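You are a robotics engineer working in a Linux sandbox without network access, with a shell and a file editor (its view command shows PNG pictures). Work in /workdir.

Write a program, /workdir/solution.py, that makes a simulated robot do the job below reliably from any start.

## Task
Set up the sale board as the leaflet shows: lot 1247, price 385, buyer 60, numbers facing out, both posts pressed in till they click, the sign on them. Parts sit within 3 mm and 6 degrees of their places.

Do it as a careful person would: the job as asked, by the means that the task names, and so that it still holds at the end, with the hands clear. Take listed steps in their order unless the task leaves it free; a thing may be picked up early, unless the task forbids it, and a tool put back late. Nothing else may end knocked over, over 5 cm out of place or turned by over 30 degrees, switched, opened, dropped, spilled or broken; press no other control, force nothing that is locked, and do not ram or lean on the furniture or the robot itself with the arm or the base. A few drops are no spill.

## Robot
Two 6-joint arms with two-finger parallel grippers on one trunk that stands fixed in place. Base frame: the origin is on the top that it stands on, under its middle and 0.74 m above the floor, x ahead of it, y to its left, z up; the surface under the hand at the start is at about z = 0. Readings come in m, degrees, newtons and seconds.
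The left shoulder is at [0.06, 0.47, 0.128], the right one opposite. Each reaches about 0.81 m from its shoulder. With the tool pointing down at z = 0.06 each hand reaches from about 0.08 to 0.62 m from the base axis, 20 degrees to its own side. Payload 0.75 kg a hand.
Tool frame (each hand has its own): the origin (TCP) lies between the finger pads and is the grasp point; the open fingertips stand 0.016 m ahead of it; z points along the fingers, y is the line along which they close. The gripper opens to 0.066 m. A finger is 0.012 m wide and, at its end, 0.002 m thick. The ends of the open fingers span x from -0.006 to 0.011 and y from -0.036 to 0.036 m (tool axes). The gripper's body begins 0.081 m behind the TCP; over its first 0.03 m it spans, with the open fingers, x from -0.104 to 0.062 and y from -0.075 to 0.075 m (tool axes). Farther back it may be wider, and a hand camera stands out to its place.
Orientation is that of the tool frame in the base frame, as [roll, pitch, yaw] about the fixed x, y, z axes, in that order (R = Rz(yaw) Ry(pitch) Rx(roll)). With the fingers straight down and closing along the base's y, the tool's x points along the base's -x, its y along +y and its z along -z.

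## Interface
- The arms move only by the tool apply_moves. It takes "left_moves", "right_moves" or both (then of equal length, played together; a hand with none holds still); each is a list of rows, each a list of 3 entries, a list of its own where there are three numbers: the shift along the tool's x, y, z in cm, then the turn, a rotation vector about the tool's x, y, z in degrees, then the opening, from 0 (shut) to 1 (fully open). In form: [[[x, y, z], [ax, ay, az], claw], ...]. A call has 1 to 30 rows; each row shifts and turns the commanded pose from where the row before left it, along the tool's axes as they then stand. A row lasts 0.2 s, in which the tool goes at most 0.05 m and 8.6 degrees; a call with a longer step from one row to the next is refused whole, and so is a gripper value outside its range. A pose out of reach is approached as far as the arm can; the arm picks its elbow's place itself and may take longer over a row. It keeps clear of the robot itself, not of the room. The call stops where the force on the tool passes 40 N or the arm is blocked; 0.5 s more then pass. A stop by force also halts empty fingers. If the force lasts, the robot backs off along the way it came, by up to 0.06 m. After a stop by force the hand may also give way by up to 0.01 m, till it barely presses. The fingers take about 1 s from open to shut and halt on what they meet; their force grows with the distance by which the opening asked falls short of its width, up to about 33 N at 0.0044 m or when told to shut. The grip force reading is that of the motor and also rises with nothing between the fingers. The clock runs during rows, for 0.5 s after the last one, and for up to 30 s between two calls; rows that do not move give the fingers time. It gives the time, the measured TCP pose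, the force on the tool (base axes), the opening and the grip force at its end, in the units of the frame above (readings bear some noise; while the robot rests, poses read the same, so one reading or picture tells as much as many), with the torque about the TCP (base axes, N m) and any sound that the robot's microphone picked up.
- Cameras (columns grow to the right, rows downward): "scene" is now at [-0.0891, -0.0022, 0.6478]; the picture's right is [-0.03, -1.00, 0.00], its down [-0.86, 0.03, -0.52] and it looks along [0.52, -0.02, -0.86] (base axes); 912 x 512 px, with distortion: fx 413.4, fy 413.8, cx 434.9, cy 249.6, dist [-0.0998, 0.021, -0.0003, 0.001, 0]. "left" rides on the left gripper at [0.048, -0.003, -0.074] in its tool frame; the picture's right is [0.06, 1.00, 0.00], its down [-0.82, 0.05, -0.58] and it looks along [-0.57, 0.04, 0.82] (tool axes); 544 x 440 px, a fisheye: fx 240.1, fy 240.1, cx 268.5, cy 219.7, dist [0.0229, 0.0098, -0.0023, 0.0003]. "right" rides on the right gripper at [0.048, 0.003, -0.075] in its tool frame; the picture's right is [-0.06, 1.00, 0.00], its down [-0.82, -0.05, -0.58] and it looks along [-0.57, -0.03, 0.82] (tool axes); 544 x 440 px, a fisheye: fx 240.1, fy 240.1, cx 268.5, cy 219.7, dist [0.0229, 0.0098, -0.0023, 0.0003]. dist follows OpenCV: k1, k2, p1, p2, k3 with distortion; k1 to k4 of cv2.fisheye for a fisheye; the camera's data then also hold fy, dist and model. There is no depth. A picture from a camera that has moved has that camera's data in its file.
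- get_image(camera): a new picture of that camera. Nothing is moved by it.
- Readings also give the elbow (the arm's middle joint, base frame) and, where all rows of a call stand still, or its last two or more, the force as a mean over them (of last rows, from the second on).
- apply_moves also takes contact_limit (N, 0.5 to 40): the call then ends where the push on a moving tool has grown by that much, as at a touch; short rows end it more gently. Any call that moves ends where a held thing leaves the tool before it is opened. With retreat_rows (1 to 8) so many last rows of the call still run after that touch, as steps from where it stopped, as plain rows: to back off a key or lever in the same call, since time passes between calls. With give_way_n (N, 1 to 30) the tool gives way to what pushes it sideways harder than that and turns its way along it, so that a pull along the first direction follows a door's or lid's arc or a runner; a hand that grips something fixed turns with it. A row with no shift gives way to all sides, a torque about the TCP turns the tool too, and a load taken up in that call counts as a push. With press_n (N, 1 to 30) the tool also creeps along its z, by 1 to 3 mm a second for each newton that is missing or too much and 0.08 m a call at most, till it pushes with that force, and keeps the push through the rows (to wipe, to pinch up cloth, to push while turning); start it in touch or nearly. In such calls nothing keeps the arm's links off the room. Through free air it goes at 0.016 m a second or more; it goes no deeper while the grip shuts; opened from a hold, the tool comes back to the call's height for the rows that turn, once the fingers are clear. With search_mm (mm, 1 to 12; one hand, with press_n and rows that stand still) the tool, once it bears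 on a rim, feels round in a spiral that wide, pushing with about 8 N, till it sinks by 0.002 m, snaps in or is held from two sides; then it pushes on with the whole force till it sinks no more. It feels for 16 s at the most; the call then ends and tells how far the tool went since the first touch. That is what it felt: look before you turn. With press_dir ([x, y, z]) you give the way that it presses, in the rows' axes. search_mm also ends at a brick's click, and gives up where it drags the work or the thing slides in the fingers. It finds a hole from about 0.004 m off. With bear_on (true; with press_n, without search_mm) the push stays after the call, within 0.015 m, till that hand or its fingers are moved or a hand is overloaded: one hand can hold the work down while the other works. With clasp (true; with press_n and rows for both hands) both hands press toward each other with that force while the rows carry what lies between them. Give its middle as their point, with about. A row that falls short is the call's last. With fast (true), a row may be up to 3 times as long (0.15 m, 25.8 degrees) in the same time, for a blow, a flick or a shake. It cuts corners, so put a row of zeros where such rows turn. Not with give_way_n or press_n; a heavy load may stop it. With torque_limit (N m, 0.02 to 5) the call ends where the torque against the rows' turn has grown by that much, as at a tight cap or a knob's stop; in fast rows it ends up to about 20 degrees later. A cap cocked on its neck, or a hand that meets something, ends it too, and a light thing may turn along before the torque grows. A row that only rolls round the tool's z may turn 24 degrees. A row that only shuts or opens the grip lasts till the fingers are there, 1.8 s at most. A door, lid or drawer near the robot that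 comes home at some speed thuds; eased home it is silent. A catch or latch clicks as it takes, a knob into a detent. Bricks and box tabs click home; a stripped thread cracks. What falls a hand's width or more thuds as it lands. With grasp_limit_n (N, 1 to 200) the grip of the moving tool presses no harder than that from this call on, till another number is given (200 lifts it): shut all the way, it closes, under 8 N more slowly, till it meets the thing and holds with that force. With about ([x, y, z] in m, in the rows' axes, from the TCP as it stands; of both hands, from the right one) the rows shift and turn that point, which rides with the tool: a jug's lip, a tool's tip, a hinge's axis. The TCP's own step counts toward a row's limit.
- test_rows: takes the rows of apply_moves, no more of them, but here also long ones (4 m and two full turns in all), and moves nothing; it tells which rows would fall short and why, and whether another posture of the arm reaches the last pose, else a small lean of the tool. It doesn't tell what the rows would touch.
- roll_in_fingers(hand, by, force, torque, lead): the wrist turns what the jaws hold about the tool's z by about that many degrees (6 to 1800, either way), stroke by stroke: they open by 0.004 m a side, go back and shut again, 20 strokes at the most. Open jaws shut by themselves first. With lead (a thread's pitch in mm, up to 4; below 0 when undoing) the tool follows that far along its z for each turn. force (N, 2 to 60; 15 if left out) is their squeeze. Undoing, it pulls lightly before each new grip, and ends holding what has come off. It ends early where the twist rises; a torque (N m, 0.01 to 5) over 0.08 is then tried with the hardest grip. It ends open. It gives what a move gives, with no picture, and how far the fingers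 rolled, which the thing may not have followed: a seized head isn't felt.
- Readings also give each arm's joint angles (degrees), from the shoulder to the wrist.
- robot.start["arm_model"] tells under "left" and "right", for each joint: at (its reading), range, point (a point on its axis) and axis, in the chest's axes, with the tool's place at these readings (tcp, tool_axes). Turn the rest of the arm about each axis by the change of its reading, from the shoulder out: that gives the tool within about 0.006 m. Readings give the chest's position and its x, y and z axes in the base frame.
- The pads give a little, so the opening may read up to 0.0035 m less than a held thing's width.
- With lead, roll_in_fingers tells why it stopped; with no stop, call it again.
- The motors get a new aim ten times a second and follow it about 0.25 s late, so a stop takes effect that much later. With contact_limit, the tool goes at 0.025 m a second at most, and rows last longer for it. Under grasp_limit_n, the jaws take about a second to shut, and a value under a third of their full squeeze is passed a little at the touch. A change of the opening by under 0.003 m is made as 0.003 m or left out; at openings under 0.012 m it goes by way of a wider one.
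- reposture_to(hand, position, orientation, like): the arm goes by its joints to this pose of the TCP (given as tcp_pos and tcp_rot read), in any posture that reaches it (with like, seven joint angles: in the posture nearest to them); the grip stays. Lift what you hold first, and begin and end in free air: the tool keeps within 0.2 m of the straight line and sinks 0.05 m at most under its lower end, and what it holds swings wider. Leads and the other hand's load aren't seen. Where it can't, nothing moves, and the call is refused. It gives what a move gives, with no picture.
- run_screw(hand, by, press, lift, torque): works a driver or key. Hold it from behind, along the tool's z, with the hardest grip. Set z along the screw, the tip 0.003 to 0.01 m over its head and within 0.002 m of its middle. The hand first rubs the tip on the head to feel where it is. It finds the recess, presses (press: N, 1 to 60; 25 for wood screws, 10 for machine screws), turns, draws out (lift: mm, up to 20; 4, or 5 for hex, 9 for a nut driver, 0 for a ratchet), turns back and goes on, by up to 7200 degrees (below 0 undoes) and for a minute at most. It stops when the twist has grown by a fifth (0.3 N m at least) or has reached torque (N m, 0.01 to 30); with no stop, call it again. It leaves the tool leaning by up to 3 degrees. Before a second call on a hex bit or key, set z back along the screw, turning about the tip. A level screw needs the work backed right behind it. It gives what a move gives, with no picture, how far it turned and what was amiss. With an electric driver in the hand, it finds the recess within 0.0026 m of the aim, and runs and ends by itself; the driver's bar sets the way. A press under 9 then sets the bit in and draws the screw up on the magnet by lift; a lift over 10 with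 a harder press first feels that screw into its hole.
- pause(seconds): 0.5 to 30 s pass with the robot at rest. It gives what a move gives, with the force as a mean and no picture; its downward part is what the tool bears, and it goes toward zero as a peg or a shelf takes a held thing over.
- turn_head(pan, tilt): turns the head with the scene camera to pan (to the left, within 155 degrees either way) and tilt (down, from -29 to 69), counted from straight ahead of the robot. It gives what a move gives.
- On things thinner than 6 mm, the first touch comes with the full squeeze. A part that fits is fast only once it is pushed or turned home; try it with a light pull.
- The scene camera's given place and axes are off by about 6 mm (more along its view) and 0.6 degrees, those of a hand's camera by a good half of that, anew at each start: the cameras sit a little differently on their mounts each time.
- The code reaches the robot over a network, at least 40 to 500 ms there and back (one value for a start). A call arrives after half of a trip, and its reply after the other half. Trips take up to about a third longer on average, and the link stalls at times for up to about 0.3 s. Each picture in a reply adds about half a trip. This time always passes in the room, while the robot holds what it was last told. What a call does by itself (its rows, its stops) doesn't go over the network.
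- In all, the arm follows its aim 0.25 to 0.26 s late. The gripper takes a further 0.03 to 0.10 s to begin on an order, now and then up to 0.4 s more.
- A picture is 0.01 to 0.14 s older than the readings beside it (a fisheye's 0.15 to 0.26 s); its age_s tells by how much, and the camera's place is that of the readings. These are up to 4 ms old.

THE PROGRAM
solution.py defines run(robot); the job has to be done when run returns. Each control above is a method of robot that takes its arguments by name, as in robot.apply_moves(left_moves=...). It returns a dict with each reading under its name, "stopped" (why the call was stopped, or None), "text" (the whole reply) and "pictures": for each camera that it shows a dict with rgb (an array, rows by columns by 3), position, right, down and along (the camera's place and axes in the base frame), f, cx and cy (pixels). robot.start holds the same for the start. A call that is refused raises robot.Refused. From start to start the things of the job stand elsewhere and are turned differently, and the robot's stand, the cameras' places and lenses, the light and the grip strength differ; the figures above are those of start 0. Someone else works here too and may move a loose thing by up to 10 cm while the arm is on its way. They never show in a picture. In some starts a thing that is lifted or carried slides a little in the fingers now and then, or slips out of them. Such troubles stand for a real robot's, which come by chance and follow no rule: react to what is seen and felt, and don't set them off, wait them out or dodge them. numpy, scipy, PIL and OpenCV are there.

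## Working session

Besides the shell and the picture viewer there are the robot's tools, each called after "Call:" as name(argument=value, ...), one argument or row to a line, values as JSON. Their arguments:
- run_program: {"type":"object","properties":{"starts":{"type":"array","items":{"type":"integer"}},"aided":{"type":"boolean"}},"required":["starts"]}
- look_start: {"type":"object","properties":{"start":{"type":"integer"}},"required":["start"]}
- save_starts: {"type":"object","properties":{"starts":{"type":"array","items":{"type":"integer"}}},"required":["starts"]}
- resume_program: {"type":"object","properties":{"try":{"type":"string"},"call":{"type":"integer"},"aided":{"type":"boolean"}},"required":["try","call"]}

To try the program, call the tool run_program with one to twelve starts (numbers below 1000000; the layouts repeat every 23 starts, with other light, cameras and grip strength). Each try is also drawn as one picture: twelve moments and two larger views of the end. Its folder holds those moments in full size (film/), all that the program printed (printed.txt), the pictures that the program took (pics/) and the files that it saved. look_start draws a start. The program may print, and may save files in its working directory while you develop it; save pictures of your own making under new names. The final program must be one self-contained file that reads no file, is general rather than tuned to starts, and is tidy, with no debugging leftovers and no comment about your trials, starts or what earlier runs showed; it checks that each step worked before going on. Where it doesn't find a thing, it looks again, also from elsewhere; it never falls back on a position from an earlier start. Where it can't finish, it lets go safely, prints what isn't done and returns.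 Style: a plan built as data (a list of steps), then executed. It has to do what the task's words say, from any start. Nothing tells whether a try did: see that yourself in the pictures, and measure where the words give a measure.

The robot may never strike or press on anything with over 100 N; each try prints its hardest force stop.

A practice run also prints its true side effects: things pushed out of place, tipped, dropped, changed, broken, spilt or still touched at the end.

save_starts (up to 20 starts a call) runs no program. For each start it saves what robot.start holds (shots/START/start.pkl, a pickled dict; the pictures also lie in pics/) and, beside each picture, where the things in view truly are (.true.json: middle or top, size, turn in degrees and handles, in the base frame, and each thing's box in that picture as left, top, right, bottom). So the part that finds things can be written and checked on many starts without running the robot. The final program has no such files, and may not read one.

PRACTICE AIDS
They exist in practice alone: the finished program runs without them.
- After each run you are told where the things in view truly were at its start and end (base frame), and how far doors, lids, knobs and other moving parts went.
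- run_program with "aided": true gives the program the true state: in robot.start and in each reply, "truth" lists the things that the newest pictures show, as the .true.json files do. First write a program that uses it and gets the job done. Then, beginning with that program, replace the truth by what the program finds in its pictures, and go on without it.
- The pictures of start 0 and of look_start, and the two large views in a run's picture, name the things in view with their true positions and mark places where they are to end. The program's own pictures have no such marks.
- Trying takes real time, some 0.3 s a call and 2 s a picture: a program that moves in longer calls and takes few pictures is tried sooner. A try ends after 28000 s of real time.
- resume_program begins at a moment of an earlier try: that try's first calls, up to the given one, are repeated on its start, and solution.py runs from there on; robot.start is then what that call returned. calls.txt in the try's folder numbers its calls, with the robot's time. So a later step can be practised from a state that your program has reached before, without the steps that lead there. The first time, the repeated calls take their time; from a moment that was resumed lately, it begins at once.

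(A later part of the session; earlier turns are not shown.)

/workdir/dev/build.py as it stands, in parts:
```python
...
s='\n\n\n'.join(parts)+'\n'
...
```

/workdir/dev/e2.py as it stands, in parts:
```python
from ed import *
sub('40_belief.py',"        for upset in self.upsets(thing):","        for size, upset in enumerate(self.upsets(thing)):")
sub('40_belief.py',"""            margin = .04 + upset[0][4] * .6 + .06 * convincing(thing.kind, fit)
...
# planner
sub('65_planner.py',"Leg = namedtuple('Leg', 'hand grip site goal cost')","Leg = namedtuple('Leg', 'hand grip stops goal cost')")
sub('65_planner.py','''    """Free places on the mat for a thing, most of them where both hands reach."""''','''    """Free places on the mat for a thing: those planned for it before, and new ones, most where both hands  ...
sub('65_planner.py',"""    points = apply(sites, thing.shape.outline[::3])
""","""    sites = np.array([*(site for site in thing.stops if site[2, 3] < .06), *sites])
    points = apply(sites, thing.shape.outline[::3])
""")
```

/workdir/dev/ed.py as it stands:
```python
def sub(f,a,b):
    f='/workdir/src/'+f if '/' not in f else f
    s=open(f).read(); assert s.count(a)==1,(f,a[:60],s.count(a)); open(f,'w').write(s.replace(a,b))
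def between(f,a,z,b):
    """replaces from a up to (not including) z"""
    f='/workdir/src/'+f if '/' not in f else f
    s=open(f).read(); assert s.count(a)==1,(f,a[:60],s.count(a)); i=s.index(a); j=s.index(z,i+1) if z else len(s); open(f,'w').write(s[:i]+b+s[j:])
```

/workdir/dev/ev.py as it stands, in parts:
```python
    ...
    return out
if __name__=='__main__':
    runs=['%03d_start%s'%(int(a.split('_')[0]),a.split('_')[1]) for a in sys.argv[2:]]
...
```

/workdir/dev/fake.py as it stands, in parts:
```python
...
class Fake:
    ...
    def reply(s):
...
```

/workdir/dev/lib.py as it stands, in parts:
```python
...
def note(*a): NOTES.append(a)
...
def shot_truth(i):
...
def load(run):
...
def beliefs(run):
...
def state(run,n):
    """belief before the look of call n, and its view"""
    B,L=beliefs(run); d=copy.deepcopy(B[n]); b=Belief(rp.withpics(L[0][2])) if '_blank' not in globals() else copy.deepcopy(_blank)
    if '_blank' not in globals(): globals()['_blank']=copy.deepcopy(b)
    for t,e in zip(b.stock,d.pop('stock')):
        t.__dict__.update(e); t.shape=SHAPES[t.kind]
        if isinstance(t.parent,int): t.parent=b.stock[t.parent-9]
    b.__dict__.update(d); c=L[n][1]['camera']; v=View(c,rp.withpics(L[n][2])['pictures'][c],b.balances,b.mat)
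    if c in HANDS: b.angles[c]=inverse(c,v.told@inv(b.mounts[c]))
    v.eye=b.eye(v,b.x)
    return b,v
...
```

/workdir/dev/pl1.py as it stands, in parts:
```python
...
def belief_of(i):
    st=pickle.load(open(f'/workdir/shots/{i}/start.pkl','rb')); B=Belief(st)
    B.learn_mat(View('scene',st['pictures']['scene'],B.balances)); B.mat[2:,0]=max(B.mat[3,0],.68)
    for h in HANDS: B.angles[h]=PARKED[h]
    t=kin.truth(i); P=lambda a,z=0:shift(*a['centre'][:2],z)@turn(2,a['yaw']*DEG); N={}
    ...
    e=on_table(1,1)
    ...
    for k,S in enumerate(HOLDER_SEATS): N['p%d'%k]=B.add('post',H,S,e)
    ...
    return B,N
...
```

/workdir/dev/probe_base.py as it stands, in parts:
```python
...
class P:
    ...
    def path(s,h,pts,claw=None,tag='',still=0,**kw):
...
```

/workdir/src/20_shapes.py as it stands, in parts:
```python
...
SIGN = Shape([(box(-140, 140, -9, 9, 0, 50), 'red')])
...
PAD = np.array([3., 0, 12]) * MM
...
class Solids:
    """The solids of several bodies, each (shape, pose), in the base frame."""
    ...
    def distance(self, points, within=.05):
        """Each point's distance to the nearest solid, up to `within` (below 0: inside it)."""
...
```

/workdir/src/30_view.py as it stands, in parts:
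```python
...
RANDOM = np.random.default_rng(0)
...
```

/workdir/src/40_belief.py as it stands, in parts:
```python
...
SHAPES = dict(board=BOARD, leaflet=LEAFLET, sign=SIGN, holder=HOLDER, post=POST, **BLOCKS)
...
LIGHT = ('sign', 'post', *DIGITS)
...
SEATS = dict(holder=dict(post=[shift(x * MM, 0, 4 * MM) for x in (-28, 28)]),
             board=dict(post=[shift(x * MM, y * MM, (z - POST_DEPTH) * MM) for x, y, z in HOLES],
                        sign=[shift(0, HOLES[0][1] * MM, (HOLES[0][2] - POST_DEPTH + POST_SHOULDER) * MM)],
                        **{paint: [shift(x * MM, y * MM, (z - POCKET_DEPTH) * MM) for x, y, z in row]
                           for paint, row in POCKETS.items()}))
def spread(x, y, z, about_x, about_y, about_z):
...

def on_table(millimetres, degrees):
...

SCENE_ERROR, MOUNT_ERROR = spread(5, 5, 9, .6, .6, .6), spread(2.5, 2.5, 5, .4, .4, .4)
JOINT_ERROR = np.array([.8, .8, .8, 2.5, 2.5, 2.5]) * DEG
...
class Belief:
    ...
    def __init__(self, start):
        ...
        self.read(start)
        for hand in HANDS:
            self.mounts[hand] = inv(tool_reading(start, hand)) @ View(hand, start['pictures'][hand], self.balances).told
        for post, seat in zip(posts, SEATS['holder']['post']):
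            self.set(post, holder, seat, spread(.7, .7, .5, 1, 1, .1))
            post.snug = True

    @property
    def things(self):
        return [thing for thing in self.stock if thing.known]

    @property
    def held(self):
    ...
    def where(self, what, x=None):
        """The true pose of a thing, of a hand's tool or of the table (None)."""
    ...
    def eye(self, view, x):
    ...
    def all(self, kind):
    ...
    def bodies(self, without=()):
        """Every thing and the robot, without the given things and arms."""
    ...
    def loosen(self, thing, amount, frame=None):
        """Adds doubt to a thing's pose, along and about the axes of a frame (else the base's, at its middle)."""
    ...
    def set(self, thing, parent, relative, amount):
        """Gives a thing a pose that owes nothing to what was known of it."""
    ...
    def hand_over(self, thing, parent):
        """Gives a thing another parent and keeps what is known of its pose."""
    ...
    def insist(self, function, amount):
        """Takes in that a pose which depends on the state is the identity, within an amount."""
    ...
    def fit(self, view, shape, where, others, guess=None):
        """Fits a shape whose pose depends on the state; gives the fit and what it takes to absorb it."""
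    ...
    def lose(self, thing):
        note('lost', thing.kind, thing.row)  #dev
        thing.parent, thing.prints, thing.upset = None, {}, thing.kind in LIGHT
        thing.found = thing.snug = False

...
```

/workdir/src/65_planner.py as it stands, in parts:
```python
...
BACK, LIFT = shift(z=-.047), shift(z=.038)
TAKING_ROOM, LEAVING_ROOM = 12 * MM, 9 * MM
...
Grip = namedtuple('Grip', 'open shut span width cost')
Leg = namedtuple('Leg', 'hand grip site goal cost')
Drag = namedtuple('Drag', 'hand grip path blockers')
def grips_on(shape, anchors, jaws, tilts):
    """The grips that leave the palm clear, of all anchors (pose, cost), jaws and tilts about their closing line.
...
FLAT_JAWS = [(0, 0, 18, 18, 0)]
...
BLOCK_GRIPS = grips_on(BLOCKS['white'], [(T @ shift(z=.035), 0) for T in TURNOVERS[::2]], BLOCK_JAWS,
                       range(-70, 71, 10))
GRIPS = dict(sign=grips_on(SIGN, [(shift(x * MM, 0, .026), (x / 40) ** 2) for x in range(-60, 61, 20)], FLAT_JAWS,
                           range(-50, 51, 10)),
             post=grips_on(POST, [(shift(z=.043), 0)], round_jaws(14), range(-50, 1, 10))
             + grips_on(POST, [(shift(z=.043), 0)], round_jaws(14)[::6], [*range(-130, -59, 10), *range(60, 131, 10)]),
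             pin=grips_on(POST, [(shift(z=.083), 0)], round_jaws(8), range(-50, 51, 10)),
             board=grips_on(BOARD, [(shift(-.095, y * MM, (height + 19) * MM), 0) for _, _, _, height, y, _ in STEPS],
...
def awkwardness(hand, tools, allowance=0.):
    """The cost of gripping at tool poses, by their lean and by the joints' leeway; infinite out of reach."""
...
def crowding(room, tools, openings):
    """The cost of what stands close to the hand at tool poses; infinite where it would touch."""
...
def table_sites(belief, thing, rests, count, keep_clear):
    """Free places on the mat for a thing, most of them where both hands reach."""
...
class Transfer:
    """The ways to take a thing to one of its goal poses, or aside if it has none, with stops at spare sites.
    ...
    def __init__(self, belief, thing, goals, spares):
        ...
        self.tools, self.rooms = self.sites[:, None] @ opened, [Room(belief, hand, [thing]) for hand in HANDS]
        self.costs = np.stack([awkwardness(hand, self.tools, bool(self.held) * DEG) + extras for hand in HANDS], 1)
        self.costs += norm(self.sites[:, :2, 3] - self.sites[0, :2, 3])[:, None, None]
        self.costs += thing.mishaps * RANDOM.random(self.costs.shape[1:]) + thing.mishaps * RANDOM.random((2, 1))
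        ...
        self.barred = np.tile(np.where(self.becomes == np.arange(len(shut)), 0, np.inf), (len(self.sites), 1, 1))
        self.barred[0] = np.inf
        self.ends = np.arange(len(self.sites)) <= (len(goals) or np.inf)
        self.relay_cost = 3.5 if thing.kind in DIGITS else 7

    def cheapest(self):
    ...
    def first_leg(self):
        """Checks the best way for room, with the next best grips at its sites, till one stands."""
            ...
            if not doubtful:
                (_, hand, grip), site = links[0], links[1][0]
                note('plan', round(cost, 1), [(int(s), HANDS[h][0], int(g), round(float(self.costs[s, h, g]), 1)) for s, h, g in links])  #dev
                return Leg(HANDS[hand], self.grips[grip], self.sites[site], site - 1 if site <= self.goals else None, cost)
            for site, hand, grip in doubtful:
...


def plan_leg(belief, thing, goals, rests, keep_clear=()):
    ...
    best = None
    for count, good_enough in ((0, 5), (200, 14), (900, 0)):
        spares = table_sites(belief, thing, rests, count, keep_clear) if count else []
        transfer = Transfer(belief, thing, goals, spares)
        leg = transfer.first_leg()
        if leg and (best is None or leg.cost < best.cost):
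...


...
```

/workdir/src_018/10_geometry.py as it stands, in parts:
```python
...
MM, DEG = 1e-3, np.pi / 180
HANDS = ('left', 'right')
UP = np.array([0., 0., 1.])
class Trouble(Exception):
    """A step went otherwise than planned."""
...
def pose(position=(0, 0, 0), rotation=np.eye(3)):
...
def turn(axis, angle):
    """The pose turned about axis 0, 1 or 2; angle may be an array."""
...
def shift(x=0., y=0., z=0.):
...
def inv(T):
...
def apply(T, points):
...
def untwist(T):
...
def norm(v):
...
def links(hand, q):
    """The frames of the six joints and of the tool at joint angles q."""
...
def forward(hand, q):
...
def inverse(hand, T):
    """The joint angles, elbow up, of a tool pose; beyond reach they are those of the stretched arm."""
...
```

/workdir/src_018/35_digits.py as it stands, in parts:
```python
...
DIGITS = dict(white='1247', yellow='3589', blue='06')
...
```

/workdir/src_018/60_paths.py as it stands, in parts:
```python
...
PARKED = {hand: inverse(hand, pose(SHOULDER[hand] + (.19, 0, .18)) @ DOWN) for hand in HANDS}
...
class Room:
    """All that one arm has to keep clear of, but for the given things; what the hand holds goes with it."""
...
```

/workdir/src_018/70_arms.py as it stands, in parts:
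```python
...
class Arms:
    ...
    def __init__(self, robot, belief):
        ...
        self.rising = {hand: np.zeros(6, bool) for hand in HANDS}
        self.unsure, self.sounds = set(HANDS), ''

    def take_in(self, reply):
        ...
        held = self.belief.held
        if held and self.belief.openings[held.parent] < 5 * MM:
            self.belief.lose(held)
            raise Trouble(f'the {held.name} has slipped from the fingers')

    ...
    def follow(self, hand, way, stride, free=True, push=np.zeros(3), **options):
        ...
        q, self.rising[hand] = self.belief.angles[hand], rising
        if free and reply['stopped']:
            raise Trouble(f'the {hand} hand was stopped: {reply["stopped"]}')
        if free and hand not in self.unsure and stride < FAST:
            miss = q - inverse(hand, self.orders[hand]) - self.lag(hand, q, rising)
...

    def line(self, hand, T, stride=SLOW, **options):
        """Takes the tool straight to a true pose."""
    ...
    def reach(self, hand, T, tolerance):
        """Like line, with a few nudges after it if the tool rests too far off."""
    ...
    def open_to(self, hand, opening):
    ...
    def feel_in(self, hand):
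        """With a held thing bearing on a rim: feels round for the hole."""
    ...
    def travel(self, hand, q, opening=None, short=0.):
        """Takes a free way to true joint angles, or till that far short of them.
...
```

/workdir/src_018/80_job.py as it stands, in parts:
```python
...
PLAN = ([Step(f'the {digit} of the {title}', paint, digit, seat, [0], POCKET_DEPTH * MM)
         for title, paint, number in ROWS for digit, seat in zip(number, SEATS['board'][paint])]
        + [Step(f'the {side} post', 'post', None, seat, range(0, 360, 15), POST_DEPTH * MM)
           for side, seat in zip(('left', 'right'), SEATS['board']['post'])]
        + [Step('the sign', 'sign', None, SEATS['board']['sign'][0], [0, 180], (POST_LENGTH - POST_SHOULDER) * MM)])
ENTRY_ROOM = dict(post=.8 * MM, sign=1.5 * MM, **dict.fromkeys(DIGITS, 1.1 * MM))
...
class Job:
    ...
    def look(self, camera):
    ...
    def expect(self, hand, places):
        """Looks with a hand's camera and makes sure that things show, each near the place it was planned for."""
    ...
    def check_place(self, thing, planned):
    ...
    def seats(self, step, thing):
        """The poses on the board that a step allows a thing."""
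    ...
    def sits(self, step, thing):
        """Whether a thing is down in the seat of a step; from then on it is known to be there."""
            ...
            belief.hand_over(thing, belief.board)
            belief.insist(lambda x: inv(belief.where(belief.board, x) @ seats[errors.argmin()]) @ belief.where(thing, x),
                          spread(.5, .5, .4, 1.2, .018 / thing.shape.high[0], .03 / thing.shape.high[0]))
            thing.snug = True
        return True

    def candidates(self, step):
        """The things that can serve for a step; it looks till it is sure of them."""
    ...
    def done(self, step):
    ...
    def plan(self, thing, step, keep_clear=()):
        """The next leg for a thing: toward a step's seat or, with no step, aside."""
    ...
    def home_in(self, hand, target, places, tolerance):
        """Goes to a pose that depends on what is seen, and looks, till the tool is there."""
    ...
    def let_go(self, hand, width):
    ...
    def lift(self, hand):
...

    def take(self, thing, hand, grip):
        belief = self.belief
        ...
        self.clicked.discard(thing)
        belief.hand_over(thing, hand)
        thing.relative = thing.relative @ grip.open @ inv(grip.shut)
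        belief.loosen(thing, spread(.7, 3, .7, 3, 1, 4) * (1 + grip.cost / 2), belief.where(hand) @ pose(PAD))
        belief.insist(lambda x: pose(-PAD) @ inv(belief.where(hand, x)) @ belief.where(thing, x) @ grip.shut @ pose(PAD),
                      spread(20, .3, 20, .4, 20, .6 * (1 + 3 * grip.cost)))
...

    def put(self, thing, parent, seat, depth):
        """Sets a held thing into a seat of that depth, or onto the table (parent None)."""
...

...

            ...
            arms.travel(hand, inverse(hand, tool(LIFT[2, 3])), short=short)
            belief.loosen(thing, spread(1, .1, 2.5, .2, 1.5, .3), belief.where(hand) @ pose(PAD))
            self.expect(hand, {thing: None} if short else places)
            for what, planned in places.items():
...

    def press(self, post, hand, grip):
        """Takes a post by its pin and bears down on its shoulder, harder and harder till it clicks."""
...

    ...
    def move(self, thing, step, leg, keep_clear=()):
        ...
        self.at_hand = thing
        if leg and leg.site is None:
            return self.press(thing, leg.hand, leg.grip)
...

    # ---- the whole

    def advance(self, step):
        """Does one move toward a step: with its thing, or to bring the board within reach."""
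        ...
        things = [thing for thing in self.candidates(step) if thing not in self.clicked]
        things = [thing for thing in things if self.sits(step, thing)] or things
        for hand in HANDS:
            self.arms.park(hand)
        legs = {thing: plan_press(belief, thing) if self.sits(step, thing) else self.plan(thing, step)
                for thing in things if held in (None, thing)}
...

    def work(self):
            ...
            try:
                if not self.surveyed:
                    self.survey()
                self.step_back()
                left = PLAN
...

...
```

```bash
cd /workdir/dev && cat > e3.py <<'E'
from ed import *
sub('65_planner.py',"    sites = np.array([*(site for site in thing.stops if site[2, 3] < .06), *sites])\n","    sites = np.array([*thing.stops, *sites])\n")
sub('65_planner.py',"""                (_, hand, grip), site = links[0], links[1][0]
""","""                (_, hand, grip), last = links[0], links[-1][0]
                stops = [self.sites[site] for site, _, _ in links[1::2] if site > self.goals]
""")
sub('65_planner.py',"self.sites[site], site - 1 if site <= self.goals else None, cost)","stops, last - 1, cost)")
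sub('65_planner.py',"""    for count, good_enough in ((0, 5), (200, 14), (900, 0)):
        spares = table_sites(belief, thing, rests, count, keep_clear) if count else []
        transfer = Transfer(belief, thing, goals, spares)
""","""    for count, good_enough in ((5, 5), (200, 14), (900, 0)):
        transfer = Transfer(belief, thing, goals, table_sites(belief, thing, rests, count, keep_clear))
""")
sub('65_planner.py',"""        self.barred[0] = np.inf
""","""        self.barred[0] = np.inf
        if thing.parent is belief.board:
            self.costs[0] += self.barred[-1]
""")
sub('65_planner.py',"Leg = namedtuple(","# A leg begins a way over some stops on the table to one of the goals; to press a post there are no stops at all.\nLeg = namedtuple(")
sub('40_belief.py',"thing.parent, thing.prints, thing.upset = None, {}, thing.kind in LIGHT","thing.parent, thing.prints, thing.stops, thing.upset = None, {}, [], thing.kind in LIGHT")
between('80_job.py',"        if leg and leg.site is None:","    # ---- the whole","""        if leg and leg.stops is None:
            return self.press(thing, leg.hand, leg.grip)
        if leg and thing.parent not in HANDS:
            thing.stops = leg.stops
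            self.take(thing, leg.hand, leg.grip)
            leg = self.plan(thing, step, keep_clear)
        if not leg:
            raise Trouble(f'there is no way on for the {thing.name}')
        thing.stops = leg.stops[1:]
        if leg.stops:
            return self.put(thing, None, leg.stops[0], 0)
        return self.put(thing, self.belief.board, self.seats(step, thing)[leg.goal], step.depth)

""")
# arms
sub('70_arms.py',"        self.unsure, self.sounds = set(HANDS), ''\n","        self.unsure, self.startled, self.sounds, self.grasp = set(HANDS), set(), '', 0.\n")
sub('70_arms.py',"""        if held and self.belief.openings[held.parent] < 5 * MM:
            self.belief.lose(held)
""","""        if held and (self.belief.openings[held.parent] < self.grasp - 3.5 * MM or 'left the tool' in str(reply['stopped'])):
            self.startled.add(held.parent)
            self.belief.lose(held)
""")
sub('70_arms.py',"""        if free and reply['stopped']:
            raise Trouble(f'the {hand} hand was stopped: {reply["stopped"]}')
""","""        gap = norm((forward(hand, way[-1]) - self.belief.where(hand))[:3, 3])
        note('gap', round(gap / MM, 1), stride) if free and gap > .008 else 0  #dev
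        if free and (reply['stopped'] or gap > .015 + stride / 3):
            self.startled.add(hand)
            raise Trouble(f'the {hand} hand was held up on its way')
""")
# job
sub('80_job.py',"""        belief.hand_over(thing, hand)
        thing.relative = thing.relative @ grip.open @ inv(grip.shut)
        belief.loosen(thing, spread(.7, 3, .7, 3, 1, 4) * (1 + grip.cost / 2), belief.where(hand) @ pose(PAD))
""","""        belief.hand_over(thing, hand)
        thing.relative, self.arms.grasp = thing.relative @ grip.open @ inv(grip.shut), grip.width
        belief.loosen(thing, spread(.7, 3, .7, 3, .4, 4) * (1 + grip.cost / 2), belief.where(hand) @ pose(PAD))
""")
sub('80_job.py',"            belief.loosen(thing, spread(1, .1, 2.5, .2, 1.5, .3), belief.where(hand) @ pose(PAD))\n",
"            belief.loosen(thing, spread(.3, .3, 2.5, .2, .2, .2) * (1, 1, 1, *[1 + 4 * (thing.kind == 'sign')] * 3))\n")
E
python e3.py; sed -n '/def put/,/def press/p' ../src/80_job.py | head -5
```

```text
    def put(self, thing, parent, seat, depth):
        """Sets a held thing into a seat of that depth, or onto the table (parent None)."""
        belief, arms, hand = self.belief, self.arms, thing.parent
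        places = {thing: None, **({parent: belief.where(parent)} if parent else {})}
Traceback (most recent call last):
  File "/workdir/dev/e3.py", line 2, in <module>
    sub('65_planner.py',"    sites = np.array([*(site for site in thing.stops if site[2, 3] < .06), *sites])\n","    sites = np.array([*thing.stops, *sites])\n")
    ~~~^^^^^^^^^^^^^^^^^^^^^^^^^^^^^^^^^^^^^^^^^^^^^^^^^^^^^^^^^^^^^^^^^^^^^^^^^^^^^^^^^^^^^^^^^^^^^^^^^^^^^^^^^^^^^^^^^^^^^^^^^^^^^^^^^^^^^^^^^^^^^^^^^^^^^^^^^^
  File "/workdir/dev/ed.py", line 3, in sub
    s=open(f).read(); assert s.count(a)==1,(f,a[:60],s.count(a)); open(f,'w').write(s.replace(a,b))
                             ^^^^^^^^^^^^^
AssertionError: ('/workdir/src/65_planner.py', '    sites = np.array([*(site for site in thing.stops if site', 0)
```

```bash
cd /workdir/dev && python e2.py && python e3.py && cat > e4.py <<'E'
from ed import *
between('80_job.py',"    def put(self, thing, parent, seat, depth):","    def press(self, post, hand, grip):",'''    def put(self, thing, parent, seat, depth):
        """Sets a held thing into a seat of that depth, or onto the table (parent None)."""
        belief, arms, hand = self.belief, self.arms, thing.parent
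        places = {thing: None, **({parent: belief.where(parent)} if parent else {})}

        def tool(height):
            return shift(z=height) @ belief.where(parent) @ seat @ inv(thing.relative)

        def height():
            return belief.where(thing)[2, 3] - (belief.where(parent) @ seat)[2, 3]

        def enter():
            for last_try in (False, True):
                self.home_in(hand, lambda: tool(depth + 4 * MM), places, ENTRY_ROOM[thing.kind])
                arms.line(hand, tool(depth - 7 * MM), free=False)
                note('entered', round((depth - height()) / MM, 1), np.round(apply(inv(belief.where(parent) @ seat) @ belief.where(thing), np.zeros(3))[0, :2] / MM, 1))  #dev
                if height() < depth - 3.5 * MM:
                    return
                if not last_try:
                    arms.line(hand, tool(depth + 3 * MM), free=False)
                    self.expect(hand, places)
            arms.feel_in(hand)
            note('felt', round((depth - height()) / MM, 1), arms.reply['text'].split('first touch')[-1][:30])  #dev

        def lower(newtons):
            arms.line(hand, shift(z=-height()) @ belief.where(hand), free=False, push=-newtons * UP)
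            note('lowered to', round(height() / MM, 1), newtons, np.round(arms.reply[hand + '_wrist_force']))  #dev

        for short in (.12, 0)[parent is None:]:
            arms.travel(hand, inverse(hand, tool(LIFT[2, 3])), short=short)
            belief.loosen(thing, spread(.3, .3, 2.5, .2, .2, .2) + spread(0, 0, 0, 1, 1, 0) * (thing.kind == 'sign'))
            self.expect(hand, {thing: None} if short else places)
            for what, planned in places.items():
                self.check_place(what, planned)
        if not np.isfinite(awkwardness(hand, tool(0)[None], 2 * DEG)):
            raise Trouble(f'the {thing.name} has turned in the fingers')
        self.home_in(hand, lambda: tool(LIFT[2, 3]), places, 5 * MM)
        arms.sounds = ''
        try:
            if depth:
                enter()
                for newtons in (3, 9):
                    if height() < depth - 3.5 * MM and (newtons < 9 or height() > 2 * MM):
                        lower(newtons)
                if height() > depth / 2:
                    belief.loosen(thing, spread(2, .3, 3, .3, 6, .3), belief.where(hand) @ pose(PAD))
                    raise Trouble(f'the {thing.name} does not go in')
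            else:
                self.home_in(hand, lambda: tool(5 * MM), places, 4 * MM)
                lower(1.5)
        except Trouble:
            self.lift(hand)
            raise
        if parent:
            belief.loosen(parent, on_table(.4, .15))
            belief.set(thing, parent, seat, seated(thing.shape))
        else:
            belief.hand_over(thing, None)
            belief.loosen(thing, spread(1.5, 1.5, 3, 1.5, 1.5, 1.5))
            belief.insist(lambda x: inv(seat) @ belief.where(thing, x), spread(50, 50, .2, .15, .15, 50))
        self.let_go(hand, belief.openings[hand])
        if thing.kind == 'post' and 'snap' in arms.sounds:
            self.clicked.add(thing)
        self.expect(hand, {thing: None})
        note('put', thing.kind, untwist(inv(seat) @ thing.relative) * np.repeat([1000, 1 / DEG], 3), thing.fit and (thing.fit.count, round(thing.fit.edges, 2)))  #dev

''')
sub('80_job.py',"""            belief.insist(lambda x: inv(belief.where(belief.board, x) @ seats[errors.argmin()]) @ belief.where(thing, x),
                          spread(.5, .5, .4, 1.2, .018 / thing.shape.high[0], .03 / thing.shape.high[0]))
""","""            belief.insist(lambda x: inv(belief.where(belief.board, x) @ seats[errors.argmin()]) @ belief.where(thing, x),
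                          seated(thing.shape))
""")
sub('40_belief.py',"SCENE_ERROR, MOUNT_ERROR =",'''def seated(shape):
    return spread(.5, .5, .5, 1.2, min(.018 / shape.high[0], 1.2), .03 / shape.high[0])


SCENE_ERROR, MOUNT_ERROR =''')
sub('80_job.py',"""        things = [thing for thing in things if self.sits(step, thing)] or things
        for hand in HANDS:
            self.arms.park(hand)
""","""        for hand in HANDS:
            self.arms.park(hand)
        seat = Solids([(SHAPES[step.kind], belief.where(belief.board) @ step.seat)])
        for other in belief.things:
            if other.kind in LIGHT and not (held or other.snug and other not in things) and seat.distance(
                    apply(belief.where(other), other.shape.outline)).min() < 2 * MM:
                if other not in things:
                    return self.move(other, None, self.plan(other, None))
                things = [other]
""")
sub('80_job.py',"""            try:
                if not self.surveyed:
""","""            try:
                self.get_clear()
                if not self.surveyed:
""")
sub('80_job.py',"    def take(self, thing, hand, grip):",'''    def get_clear(self):
        """After a slip or a knock: opens a hand that should be empty, raises it and looks."""
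        while self.arms.startled:
            hand, held = self.arms.startled.pop(), self.belief.held
            if not held or held.parent != hand:
                self.arms.open_to(hand, max(self.belief.openings[hand], self.arms.grasp + TAKING_ROOM))
            if np.isfinite(awkwardness(hand, self.belief.where(hand)[None], 3 * DEG)):
                self.lift(hand)
            self.look(hand)

    def take(self, thing, hand, grip):''')
E
python e4.py && cd .. && python dev/build.py && cd dev && cat > plansim.py <<'E'
"""plansim.py LAYOUT...: plans the whole job with things teleported"""
from lib import *
import multiprocessing as mp
class J(Job):
    def __init__(s,b):
        s.belief=b; s.placed={}; s.clicked=set(); s.log=[]
        class A:
            def park(self,h): pass
        s.arms=A()
    def take(s,thing,hand,grip):
        b=s.belief; T=b.where(thing); s.q=b.angles[hand]; b.angles[hand]=inverse(hand,LIFT@T@grip.open); b.openings[hand]=grip.width
        b.set(thing,hand,inv(grip.shut),spread(1,1,1,1,1,1)); thing.snug=False; s.log.append('%s%.0f'%(hand[0],s.cost))
    def put(s,thing,parent,seat,depth):
        b=s.belief; h=thing.parent; b.angles[h]=PARKED[h]; b.openings[h]=.03; b.set(thing,parent,seat,spread(1,1,1,1,1,1))
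    def press(s,post,h,g): s.clicked.add(post); s.log.append('P%.0f'%s.cost)
    def drag(s,h,g,path): s.belief.set(s.belief.board,None,path[-1],on_table(1,1)); s.log.append('DRAG%d'%len(path))
    def move(s,thing,step,leg,k=()):
        s.cost=leg.cost if leg else -1
        if not step: s.log.append('aside')
        return Job.move(s,thing,step,leg,k)
    def hunt(s,*a): raise Trouble('hunt')
    inspect=hunt
def world(i):
    B,L=beliefs('018_start0'); b,v=state('018_start0',max(B)); b.x[:]=0; tr=shot_truth(i)
    L0=pickle.load(open(f'/workdir/shots/{i}/start.pkl','rb')); 
    for h in HANDS: b.angles[h]=PARKED[h]
    for t in b.stock: t.found=False; t.parent=None; t.snug=False; t.prints={}; t.stops=[]; t.mishaps=0
    for k,d,T,_ in tr:
        if k=='post': continue
        t=next((t for t in b.stock if t.kind==k and not t.found),None)
        if t is None: continue
        b.set(t,None,T,on_table(1,1))
        if d: t.prints={(0,0):(50,np.array([50. if x==d else 0 for x in DIGITS[k]]))}
    for p,seat in zip(b.stock[4:6],SEATS['holder']['post']): b.set(p,b.stock[3],seat,on_table(1,1)); p.snug=True
    return b
def one(i):
    b=world(i); j=J(b); t0=time.time(); out=[]
    miss=[t.kind for t in b.stock if not t.known]
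    for step in PLAN:
        j.log=[]
        for n in range(9):
            try:
                if j.done(step): break
                j.advance(step)
            except Trouble as e: j.log.append('T:'+str(e)[-18:]); 
            if j.log and j.log[-1].endswith('hunt'): break
        out.append(','.join(j.log))
    return '%2d %3.0fs %s %s'%(i,time.time()-t0,' | '.join(out),miss or '')
if __name__=='__main__':
    with mp.Pool(2) as p:
        for r in p.imap(one,[int(a) for a in sys.argv[1:]] or range(23)): print(r,flush=True)
E
sed -i "s/t.__dict__.update(e); t.shape=SHAPES\[t.kind\]/t.__dict__.update(e); t.shape=SHAPES[t.kind]/" lib.py; OMP_NUM_THREADS=1 timeout 570 python plansim.py
```

```text
1967 lines
 0   7s l8 | r0 | r0 | l6,r1 | r3 | r1 | l9,r3 | r2 | l7,l7,r3 | r1,P0 | r0,P0 | l6 ['yellow']
 1   3s r3 | r0 | r0 | r7 | l2 | r2 | l8,r2 | r2 | l3 | r5,P0 | r0,P0 | l2 
 2  49s l8,l0 | r0 | r0 | l0 | l1 | r14,l1 | l9,l1 | r13,r9,l5 | l3 | r1,P1 | r0,P0 | T:gn is out of reach,T:gn is out of reach,T:gn is out of reach,l25,r15,r0 
 3   5s l5 | r0 | l8,l0 | l0 | l3 | r7,l2 | l2 | r7,l2 | l2 | r0,P0 | r1,P0 | l2 
 4  17s l4 | aside,l0,aside,l0,aside,l1,aside,r3,DRAG24,r4,l0 | r4,l0 | l1 | l1 | r5,l2 | r6,l2 | r2 | l3 | r5,P0 | r8,l0,P0 | l0 
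 5   5s r5 | r5,r1 | r0 | l3 | l6 | l8,l1 | l2 | l1 | l1 | r8,P3 | r0,P0 | l10,r2 
 6   5s l0 | r0 | r1 | l3 | l3 | r2 | l11,r4 | r1 | l13,r5 | r1,P0 | r3,P0 | l0 ['leaflet']
 7   5s l1 | r0 | r3 | r1 | l3 | r2 | l9,r3 | r1 | l8,l8,r3 | r2,P0 | r0,P0 | l3 
 8   9s l1 | r0 | r0 | l1 | r7,r2 | r2 | l7,l2 | r7 | l4 | r9,l0,P0 | r0,P0 | l0 
 9  20s l5,l1 | r9,l3 | aside,r2,aside,l0,DRAG18,r5 | r7,l2 | l1 | r10,r2 | l3 | r2 | l9,r1 | r2,P0 | r9,l1,P0 | l0 
10  26s l0 | r1 | r1 | l0 | l3 | r2 | l9,l8,l11,r3 | r2 | l10,r6 | r1,P0 | r7,P0 | l0 
11   2s l5,l1 | r0 | r0 | r10,r1 | r2 | r2 | l6 | r3 | l2 | T:hunt | T:hunt | l1 ['holder', 'post', 'post', 'yellow']
12  64s l1 | r0 | r2 | l10,r3 | l8,l8,l7,l9,T:r the yellow block,aside,r5 | r2 | l10,r6 | r3 | l9,r5 | r0,P0 | r10,P0 | l0 
13   7s l1 | r1 | r0 | l7,r4 | l3 | r1 | l7,l9,r3 | r1 | l7,r3 | r1,P0 | r0,P0 | l3 ['leaflet', 'yellow']
14   6s l6,l4 | r0 | r0 | l0 | l8,l2 | r6,l1 | l2 | r6,l1 | l2 | r0,P0 | r0,P0 | l12,r4 
15   5s l7,r0 | r0 | r0 | l5,r0 | l6,r1 | r1 | r7 | r5 | l6,r1 | r2,P0 | r0,P0 | l6 
16   3s l2 | r1 | r1 | r1 | l6,l2 | r2 | l1 | r2 | l13,l1 | r0,P0 | r2,P0 | l9,r2 
17   4s l0 | r1 | r0 | l4 | l7,l2 | r3 | l4 | r2 | l3 | r6,P0 | r0,P0 | l1 
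18   7s r2 | r0 | r0 | l5,r1 | l8,l3 | r12,r2 | l6,r2 | r2 | l8,r1 | r3,P0 | r0,P0 | l10,r1 
19   5s l5,r2 | r0 | r0 | l6,r1 | l8,l2 | r2 | l5 | r8,r2 | l2 | r0,P0 | r0,P0 | l8,r1 ['leaflet', 'yellow']
20  28s l0 | r5,r0 | r0 | l3 | l10,l8,l9,l8,l8,l7,r4 | r1 | l8,l8,l11,r1 | r1 | l13,r4 | r1,P0 | r1,P0 | l0 ['yellow']
21   8s l2 | r0 | r1 | r0 | l6,r1 | r8,r1 | l5,r2 | r1 | l6,r2 | r5,P0 | r0,P0 | l10,r2 
22   5s l3 | r1 | r5,l1 | l0 | l2 | r6,l2 | l1 | r6,l2 | l11,l2 | r0,P0 | r2,P0 | l1 ['leaflet']
```

```bash
cd /workdir/dev && cat > e5.py <<'E'
from ed import *
sub('65_planner.py',"""        self.costs = np.stack([awkwardness(hand, self.tools, bool(self.held) * DEG) + extras for hand in HANDS], 1)
""","""        allowances = np.zeros(self.tools.shape[:2])
        allowances[1 + len(goals):], allowances[:, -1] = -1.5 * DEG, DEG
        self.costs = np.stack([awkwardness(hand, self.tools, allowances) + extras for hand in HANDS], 1)
""")
E
python e5.py; cat > t_sign.py <<'E'
from plansim import *
b=world(2); s=b.stock[2]; print(b.where(s)[:3,3],yaw(b.where(s)),b.where(b.board)[:3,3],yaw(b.where(b.board)))
G=grips_on(SIGN, [(shift(x * MM, 0, .026), 0) for x in range(-120, 121, 20)], FLAT_JAWS,range(-60, 61, 10))
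tools=b.where(s)@np.array([g.open for g in G])
for h in HANDS:
    c=awkwardness(h,tools); k=np.argsort(c)[:12]; k=k[np.isfinite(c[k])]
    if len(k):
        cr=crowding(Room(b,h,[s]),tools[k],np.full(len(k),.03))
        for i,j in zip(k,cr): print(h,np.round(apply(G[i].open,PAD)[0,0]/MM),G[i].open[:3,2],round(c[i],1),round(j,1),np.round(inverse(h,tools[i])/DEG))
E
OMP_NUM_THREADS=1 python t_sign.py;  OMP_NUM_THREADS=1 timeout 570 python plansim.py 0 7 10 12 13 20
```

```text
[0.45 0.32 0.  ] 107.0 [0.35 0.05 0.  ] -177.0
left -120.0 [ 0.  0. -1.] 0.0 0.0 [ -32.   34.   76.    0.   70. -139.]
left -120.0 [-0.  0. -1.] 0.0 0.0 [-32.  35.  75.  -0.  70.  41.]
left -100.0 [ 0.  0. -1.] 0.0 0.0 [ -30.   31.   81.    0.   67. -137.]
left -100.0 [-0.  0. -1.] 0.0 0.0 [-31.  32.  80.  -0.  68.  42.]
left -80.0 [-0.  0. -1.] 0.0 0.0 [-29.  29.  84.  -0.  66.  44.]
left -60.0 [ 0.  0. -1.] 0.0 0.0 [ -27.   26.   90.    0.   64. -134.]
left -80.0 [ 0.  0. -1.] 0.0 0.0 [ -28.   29.   86.    0.   65. -135.]
left 20.0 [ 0.  0. -1.] 0.0 0.0 [ -18.   18.  104.    0.   58. -125.]
left 0.0 [ 0.  0. -1.] 0.0 0.0 [ -21.   20.  101.    0.   60. -128.]
left 0.0 [-0.  0. -1.] 0.0 0.0 [-21.  20. 100.  -0.  60.  52.]
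left 20.0 [-0.  0. -1.] 0.0 0.0 [-19.  18. 103.  -0.  59.  54.]
left -20.0 [-0.  0. -1.] 0.0 0.0 [-23.  22.  96.  -0.  61.  50.]
 0   7s l8 | r0 | r0 | l6,r1 | r3 | r1 | l9,r3 | r2 | l7,l7,r3 | r1,P0 | r0,P0 | l6 ['yellow']
 7   4s l1 | r0 | r3 | r1 | l3 | r2 | l9,r4 | r1 | l10,r3 | r2,P0 | r0,P0 | l3 
10  19s l0 | r1 | r1 | l0 | l3 | r2 | l13,l11,r3 | r2 | l14,r3 | r1,P0 | r7,P0 | l0 
12  32s l1 | r0 | r2 | l11,r4 | l8,T:r the yellow block,aside,r4 | r2 | l12,r7 | r3 | l13,r7,r1 | r0,P0 | r10,P0 | l0 
13   5s l1 | r1 | r0 | l6,r3 | l3 | r1 | l8,r3 | r1 | l8,r4 | r1,P0 | r0,P0 | l3 ['leaflet', 'yellow']
20   5s l0 | r5,r0 | r0 | l3 | l8,r3 | r1 | l9,r5 | r1 | l11,r4 | r1,P0 | r1,P0 | l0 ['yellow']
```

View /workdir/shots/2/pics/000_scene.png

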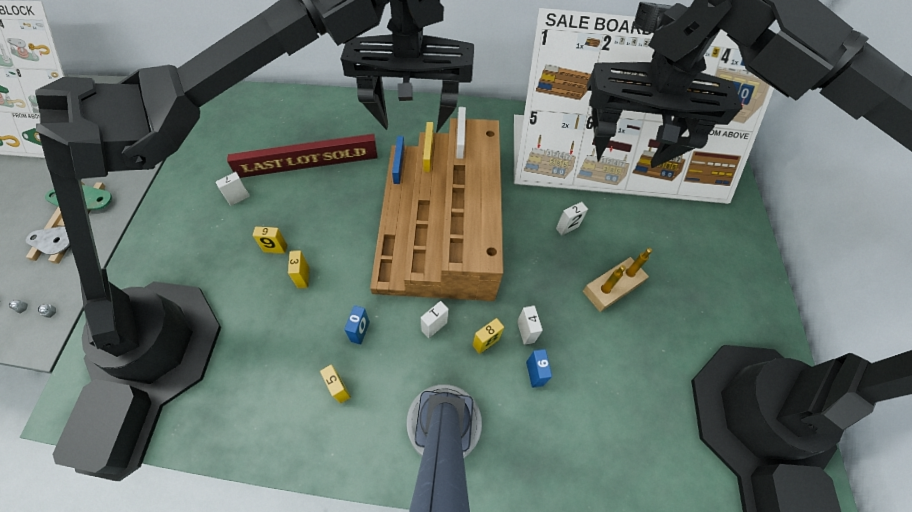

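```bash
cd /workdir/dev && cat > e6.py <<'E'
from ed import *
between('65_planner.py',"def table_sites(","class Transfer:",'''def table_sites(belief, thing, rests, count, keep_clear):
    """Free places on the mat for a thing: those planned for it before, and new ones, most where both hands reach."""
    count *= len(BLOCK_GRIPS) // len(GRIPS[thing.kind])
    x, y = RANDOM.uniform(.07, .56, 12 * count), RANDOM.normal(0, RANDOM.choice([.06, .2], 12 * count))
    sites = pose(np.c_[x, y, 0 * x]) @ turn(2, RANDOM.uniform(-np.pi, np.pi, len(x))) @ RANDOM.choice(rests, len(x))
    sites, solids = np.array([*thing.stops, *sites]), Solids(belief.bodies([thing, *HANDS]) + list(keep_clear))
    for points in (thing.shape.centres, np.vstack(thing.shape.corners), thing.shape.outline[::3]):
        points = apply(sites, points)
        on_mat = ((points > belief.mat.min(0) + .03) & (points < belief.mat.max(0) - .03))[..., :2].all((1, 2))
        sites = sites[on_mat & (solids.distance(points).min(1) > .018)] if len(sites) else sites
    return sites[:count]


''')
E
python e6.py; sed -i "s/        out.append(','.join(j.log))/        out.append(','.join(j.log))\n        if len(sys.argv)==2 and len(j.log)>2: print(*[n for n in NOTES if n[0]=='plan'],sep='\\\\n')\n        NOTES.clear()/" plansim.py; for i in 0 10 12 2; do OMP_NUM_THREADS=1 python plansim.py $i | sed 's/np.float64(\([^)]*\))/\1/g'; done
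```

```text
 0   5s l8 | r0 | r0 | l6,r1 | r3 | r1 | l9,r2 | r2 | l7,r3 | r1,P0 | r0,P0 | l6 ['yellow']
10  17s l0 | r1 | r1 | l0 | l3 | r2 | l14,l11,r3 | r2 | l13,r3 | r1,P0 | r7,P0 | l0 
('plan', 19.1, [(0, 'r', 152, 8.2), (3, 'r', 2, 3.6), (3, 'r', 5, 0.9), (1, 'r', 5, 3.0)])
('plan', 16.1, [(0, 'l', 22, 0.5), (109, 'l', 22, 0.1), (109, 'r', 124, 3.3), (50, 'r', 4, 1.4), (50, 'r', 5, 0.8), (1, 'r', 5, 3.0)])
('plan', 14.3, [(0, 'l', 22, 0.5), (503, 'l', 22, 0.6), (503, 'r', 20, 1.4), (612, 'r', 20, 0.9), (612, 'r', 5, 0.9), (1, 'r', 5, 3.0)])
('plan', 15.5, [(0, 'l', 480, 0.5), (182, 'l', 480, 0.1), (182, 'l', 49, 2.1), (37, 'l', 49, 2.4), (37, 'r', 5, 0.9), (1, 'r', 5, 3.0)])
('plan', 15.1, [(0, 'l', 480, 0.5), (120, 'l', 480, 0.0), (120, 'l', 18, 1.8), (32, 'l', 18, 2.3), (32, 'r', 5, 0.9), (1, 'r', 5, 3.0)])
('plan', 11.4, [(0, 'l', 18, 1.8), (2, 'l', 18, 2.2), (2, 'r', 5, 0.9), (1, 'r', 5, 3.0)])
('plan', 11.4, [(0, 'l', 18, 1.8), (2, 'l', 18, 2.2), (2, 'r', 5, 0.9), (1, 'r', 5, 3.0)])
('plan', 9.6, [(0, 'l', 480, 1.8), (2, 'l', 480, 2.2), (2, 'r', 5, 0.9), (1, 'r', 5, 3.0)])
('plan', 9.6, [(0, 'l', 480, 1.8), (2, 'l', 480, 2.2), (2, 'r', 5, 0.9), (1, 'r', 5, 3.0)])
('plan', 3.3, [(0, 'r', 5, 0.5), (1, 'r', 5, 2.8)])
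('plan', 2.8, [(0, 'r', 480, inf), (1, 'r', 480, 2.8)])
12  62s l1 | r0 | r2 | l12,r6 | l12,l8,T:r the yellow block,aside,r4 | r2 | l13,r9,r2 | r3 | l10,r6 | r0,P0 | r10,P0 | l0 
('plan', 11.7, [(0, 'l', 22, 0.0), (64, 'l', 22, 0.1), (64, 'r', 4, 1.1), (143, 'r', 4, 1.4), (143, 'r', 7, 0.4), (1, 'r', 7, 1.6)])
('plan', 26.5, [(0, 'l', 480, 0.0), (2, 'l', 480, 0.1), (2, 'l', 125, 2.5), (6, 'l', 5, 1.1), (6, 'r', 183, 7.3), (3, 'r', 3, 2.2), (3, 'r', 7, 0.4), (1, 'r', 7, 1.6)])
('plan', 20.5, [(0, 'l', 480, 0.0), (139, 'l', 480, 0.1), (139, 'l', 5, 0.5), (193, 'l', 5, 0.6), (193, 'r', 124, 5.2), (125, 'r', 4, 1.4), (125, 'r', 7, 0.4), (1, 'r', 7, 1.6)])
('plan', 8.5, [(0, 'r', 19, 1.7), (3, 'r', 19, 1.4), (3, 'r', 7, 0.4), (1, 'r', 7, 1.6)])
('plan', 7.8, [(0, 'l', 22, 0.0), (90, 'l', 22, 0.2), (90, 'r', 5, 1.5), (1, 'r', 5, 2.6)])
('plan', 0.2, [(0, 'l', 480, 0.0), (1, 'l', 480, 0.2)])
('plan', 4.0, [(0, 'r', 5, 1.4), (1, 'r', 5, 2.6)])
('plan', 2.6, [(0, 'r', 480, inf), (1, 'r', 480, 2.6)])
('plan', 13.2, [(0, 'l', 22, 0.0), (153, 'l', 22, 0.2), (153, 'r', 19, 1.3), (124, 'r', 19, 1.5), (124, 'r', 23, 0.7), (1, 'r', 23, 2.5)])
('plan', 13.2, [(0, 'l', 480, 0.0), (2, 'l', 480, 0.2), (2, 'r', 19, 1.3), (3, 'r', 19, 1.5), (3, 'r', 23, 0.7), (1, 'r', 23, 2.5)])
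('plan', 13.2, [(0, 'l', 480, 0.0), (2, 'l', 480, 0.2), (2, 'r', 19, 1.3), (157, 'r', 19, 1.5), (157, 'r', 23, 0.6), (1, 'r', 23, 2.5)])
('plan', 8.8, [(0, 'r', 19, 1.1), (2, 'r', 19, 1.4), (2, 'r', 23, 0.5), (1, 'r', 23, 2.4)])
('plan', 8.8, [(0, 'r', 19, 1.1), (2, 'r', 19, 1.4), (2, 'r', 23, 0.5), (1, 'r', 23, 2.4)])
('plan', 7.7, [(0, 'r', 480, inf), (2, 'r', 480, 1.4), (2, 'r', 23, 0.5), (1, 'r', 23, 2.4)])
('plan', 7.7, [(0, 'r', 480, inf), (2, 'r', 480, 1.4), (2, 'r', 23, 0.5), (1, 'r', 23, 2.4)])
('plan', 2.4, [(0, 'r', 23, 0.1), (1, 'r', 23, 2.3)])
('plan', 2.3, [(0, 'r', 480, 0.1), (1, 'r', 480, 2.3)])
 2  73s l8,l0 | r0 | r0 | l0 | l1 | DRAG5,T:ce is out of reach,T:ce is out of reach,T:ce is out of reach,T:ce is out of reach,T:ce is out of reach,T:ce is out of reach,T:ce is out of reach,T:ce is out of reach | l10,l2 | r10,r3 | l6,l1 | r1,P0 | r0,P0 | T:gn is out of reach,T:gn is out of reach,T:gn is out of reach,T:gn is out of reach,T:gn is out of reach,T:gn is out of reach,T:gn is out of reach,T:gn is out of reach,T:gn is out of reach 
```

```bash
cd /workdir/dev && cat > t_plan2.py <<'E'
from plansim import *
b=world(2); j=J(b)
def setin(steps):
    for step in steps:
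        t=[t for t in j.candidates(step) if not (t.parent is b.board)][0]; b.set(t,b.board,step.seat,on_table(1,1)); t.snug=True
orig=Transfer.cheapest
def ch(s): s.n=getattr(s,'n',0)+1; return orig(s)
Transfer.cheapest=ch
def test(step,counts):
    t=j.candidates(step)[0]; goals=[b.where(b.board)@s for s in j.seats(step,t)]
    for count in counts:
        t0=time.time(); sites=table_sites(b,t,np.array([np.eye(4)]),count,()); tr=Transfer(b,t,goals,sites); t1=time.time(); NOTES.clear(); leg=tr.first_leg()
        print(count,len(sites),'iters',tr.n,'finite',np.isfinite(tr.costs).sum(),'%.1f %.1f s'%(t1-t0,time.time()-t1),NOTES,leg and [np.r_[s[:2,3],yaw(s)] for s in leg.stops])
setin(PLAN[:5]); test(PLAN[5],(200,200,900,900))
setin(PLAN[5:11]); test(PLAN[11],(200,900,900))
E
OMP_NUM_THREADS=1 python t_plan2.py | sed 's/np.float64(\([^)]*\))/\1/g'
```

```text
200 200 iters 71 finite 23114 0.2 2.1 s [('plan', 21.9, [(0, 'r', 190, 5.5), (61, 'r', 10, 1.3), (61, 'r', 48, 3.2), (41, 'r', 48, 3.3), (41, 'l', 7, 0.3), (1, 'l', 7, 1.5)])] [array([  0.38,  -0.21, 147.21]), array([  0.28,   0.2 , 171.83])]
200 200 iters 100 finite 22893 0.2 2.7 s [('plan', 20.8, [(0, 'r', 199, 6.0), (185, 'r', 19, 1.2), (185, 'r', 3, 2.2), (131, 'r', 3, 2.5), (131, 'l', 22, 0.3), (1, 'l', 22, 1.5)])] [array([  0.32,  -0.21, 120.08]), array([  0.2 ,   0.2 , 104.99])]
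900 900 iters 54 finite 109626 0.9 2.0 s [('plan', 15.4, [(0, 'r', 199, 6.0), (467, 'r', 19, 1.1), (467, 'l', 6, 2.5), (1, 'l', 6, 2.2)])] [array([  0.23,  -0.11, -91.26])]
900 900 iters 44 finite 107335 1.0 1.6 s [('plan', 14.2, [(0, 'r', 198, 6.5), (629, 'r', 18, 2.5), (629, 'l', 7, 0.3), (1, 'l', 7, 1.5)])] [array([  0.24,   0.21, -96.37])]
200 1000 iters 18 finite 43726 0.4 0.4 s [] None
900 4500 iters 139 finite 194198 2.3 4.9 s [('plan', 31.9, [(0, 'l', 87, 3.2), (147, 'l', 87, 4.7), (147, 'r', 13, 5.1), (616, 'r', 13, 3.7), (616, 'r', 44, 0.6), (2, 'r', 44, 0.5)])] [array([ 0.15,  0.01, 90.79]), array([  0.28,  -0.15, 147.54])]
900 4500 iters 85 finite 193414 2.3 2.9 s [('plan', 27.6, [(0, 'l', 13, 6.2), (3038, 'l', 13, 6.0), (3038, 'r', 73, 5.5), (1, 'r', 73, 2.9)])] [array([  0.15,  -0.01, -89.06])]
```

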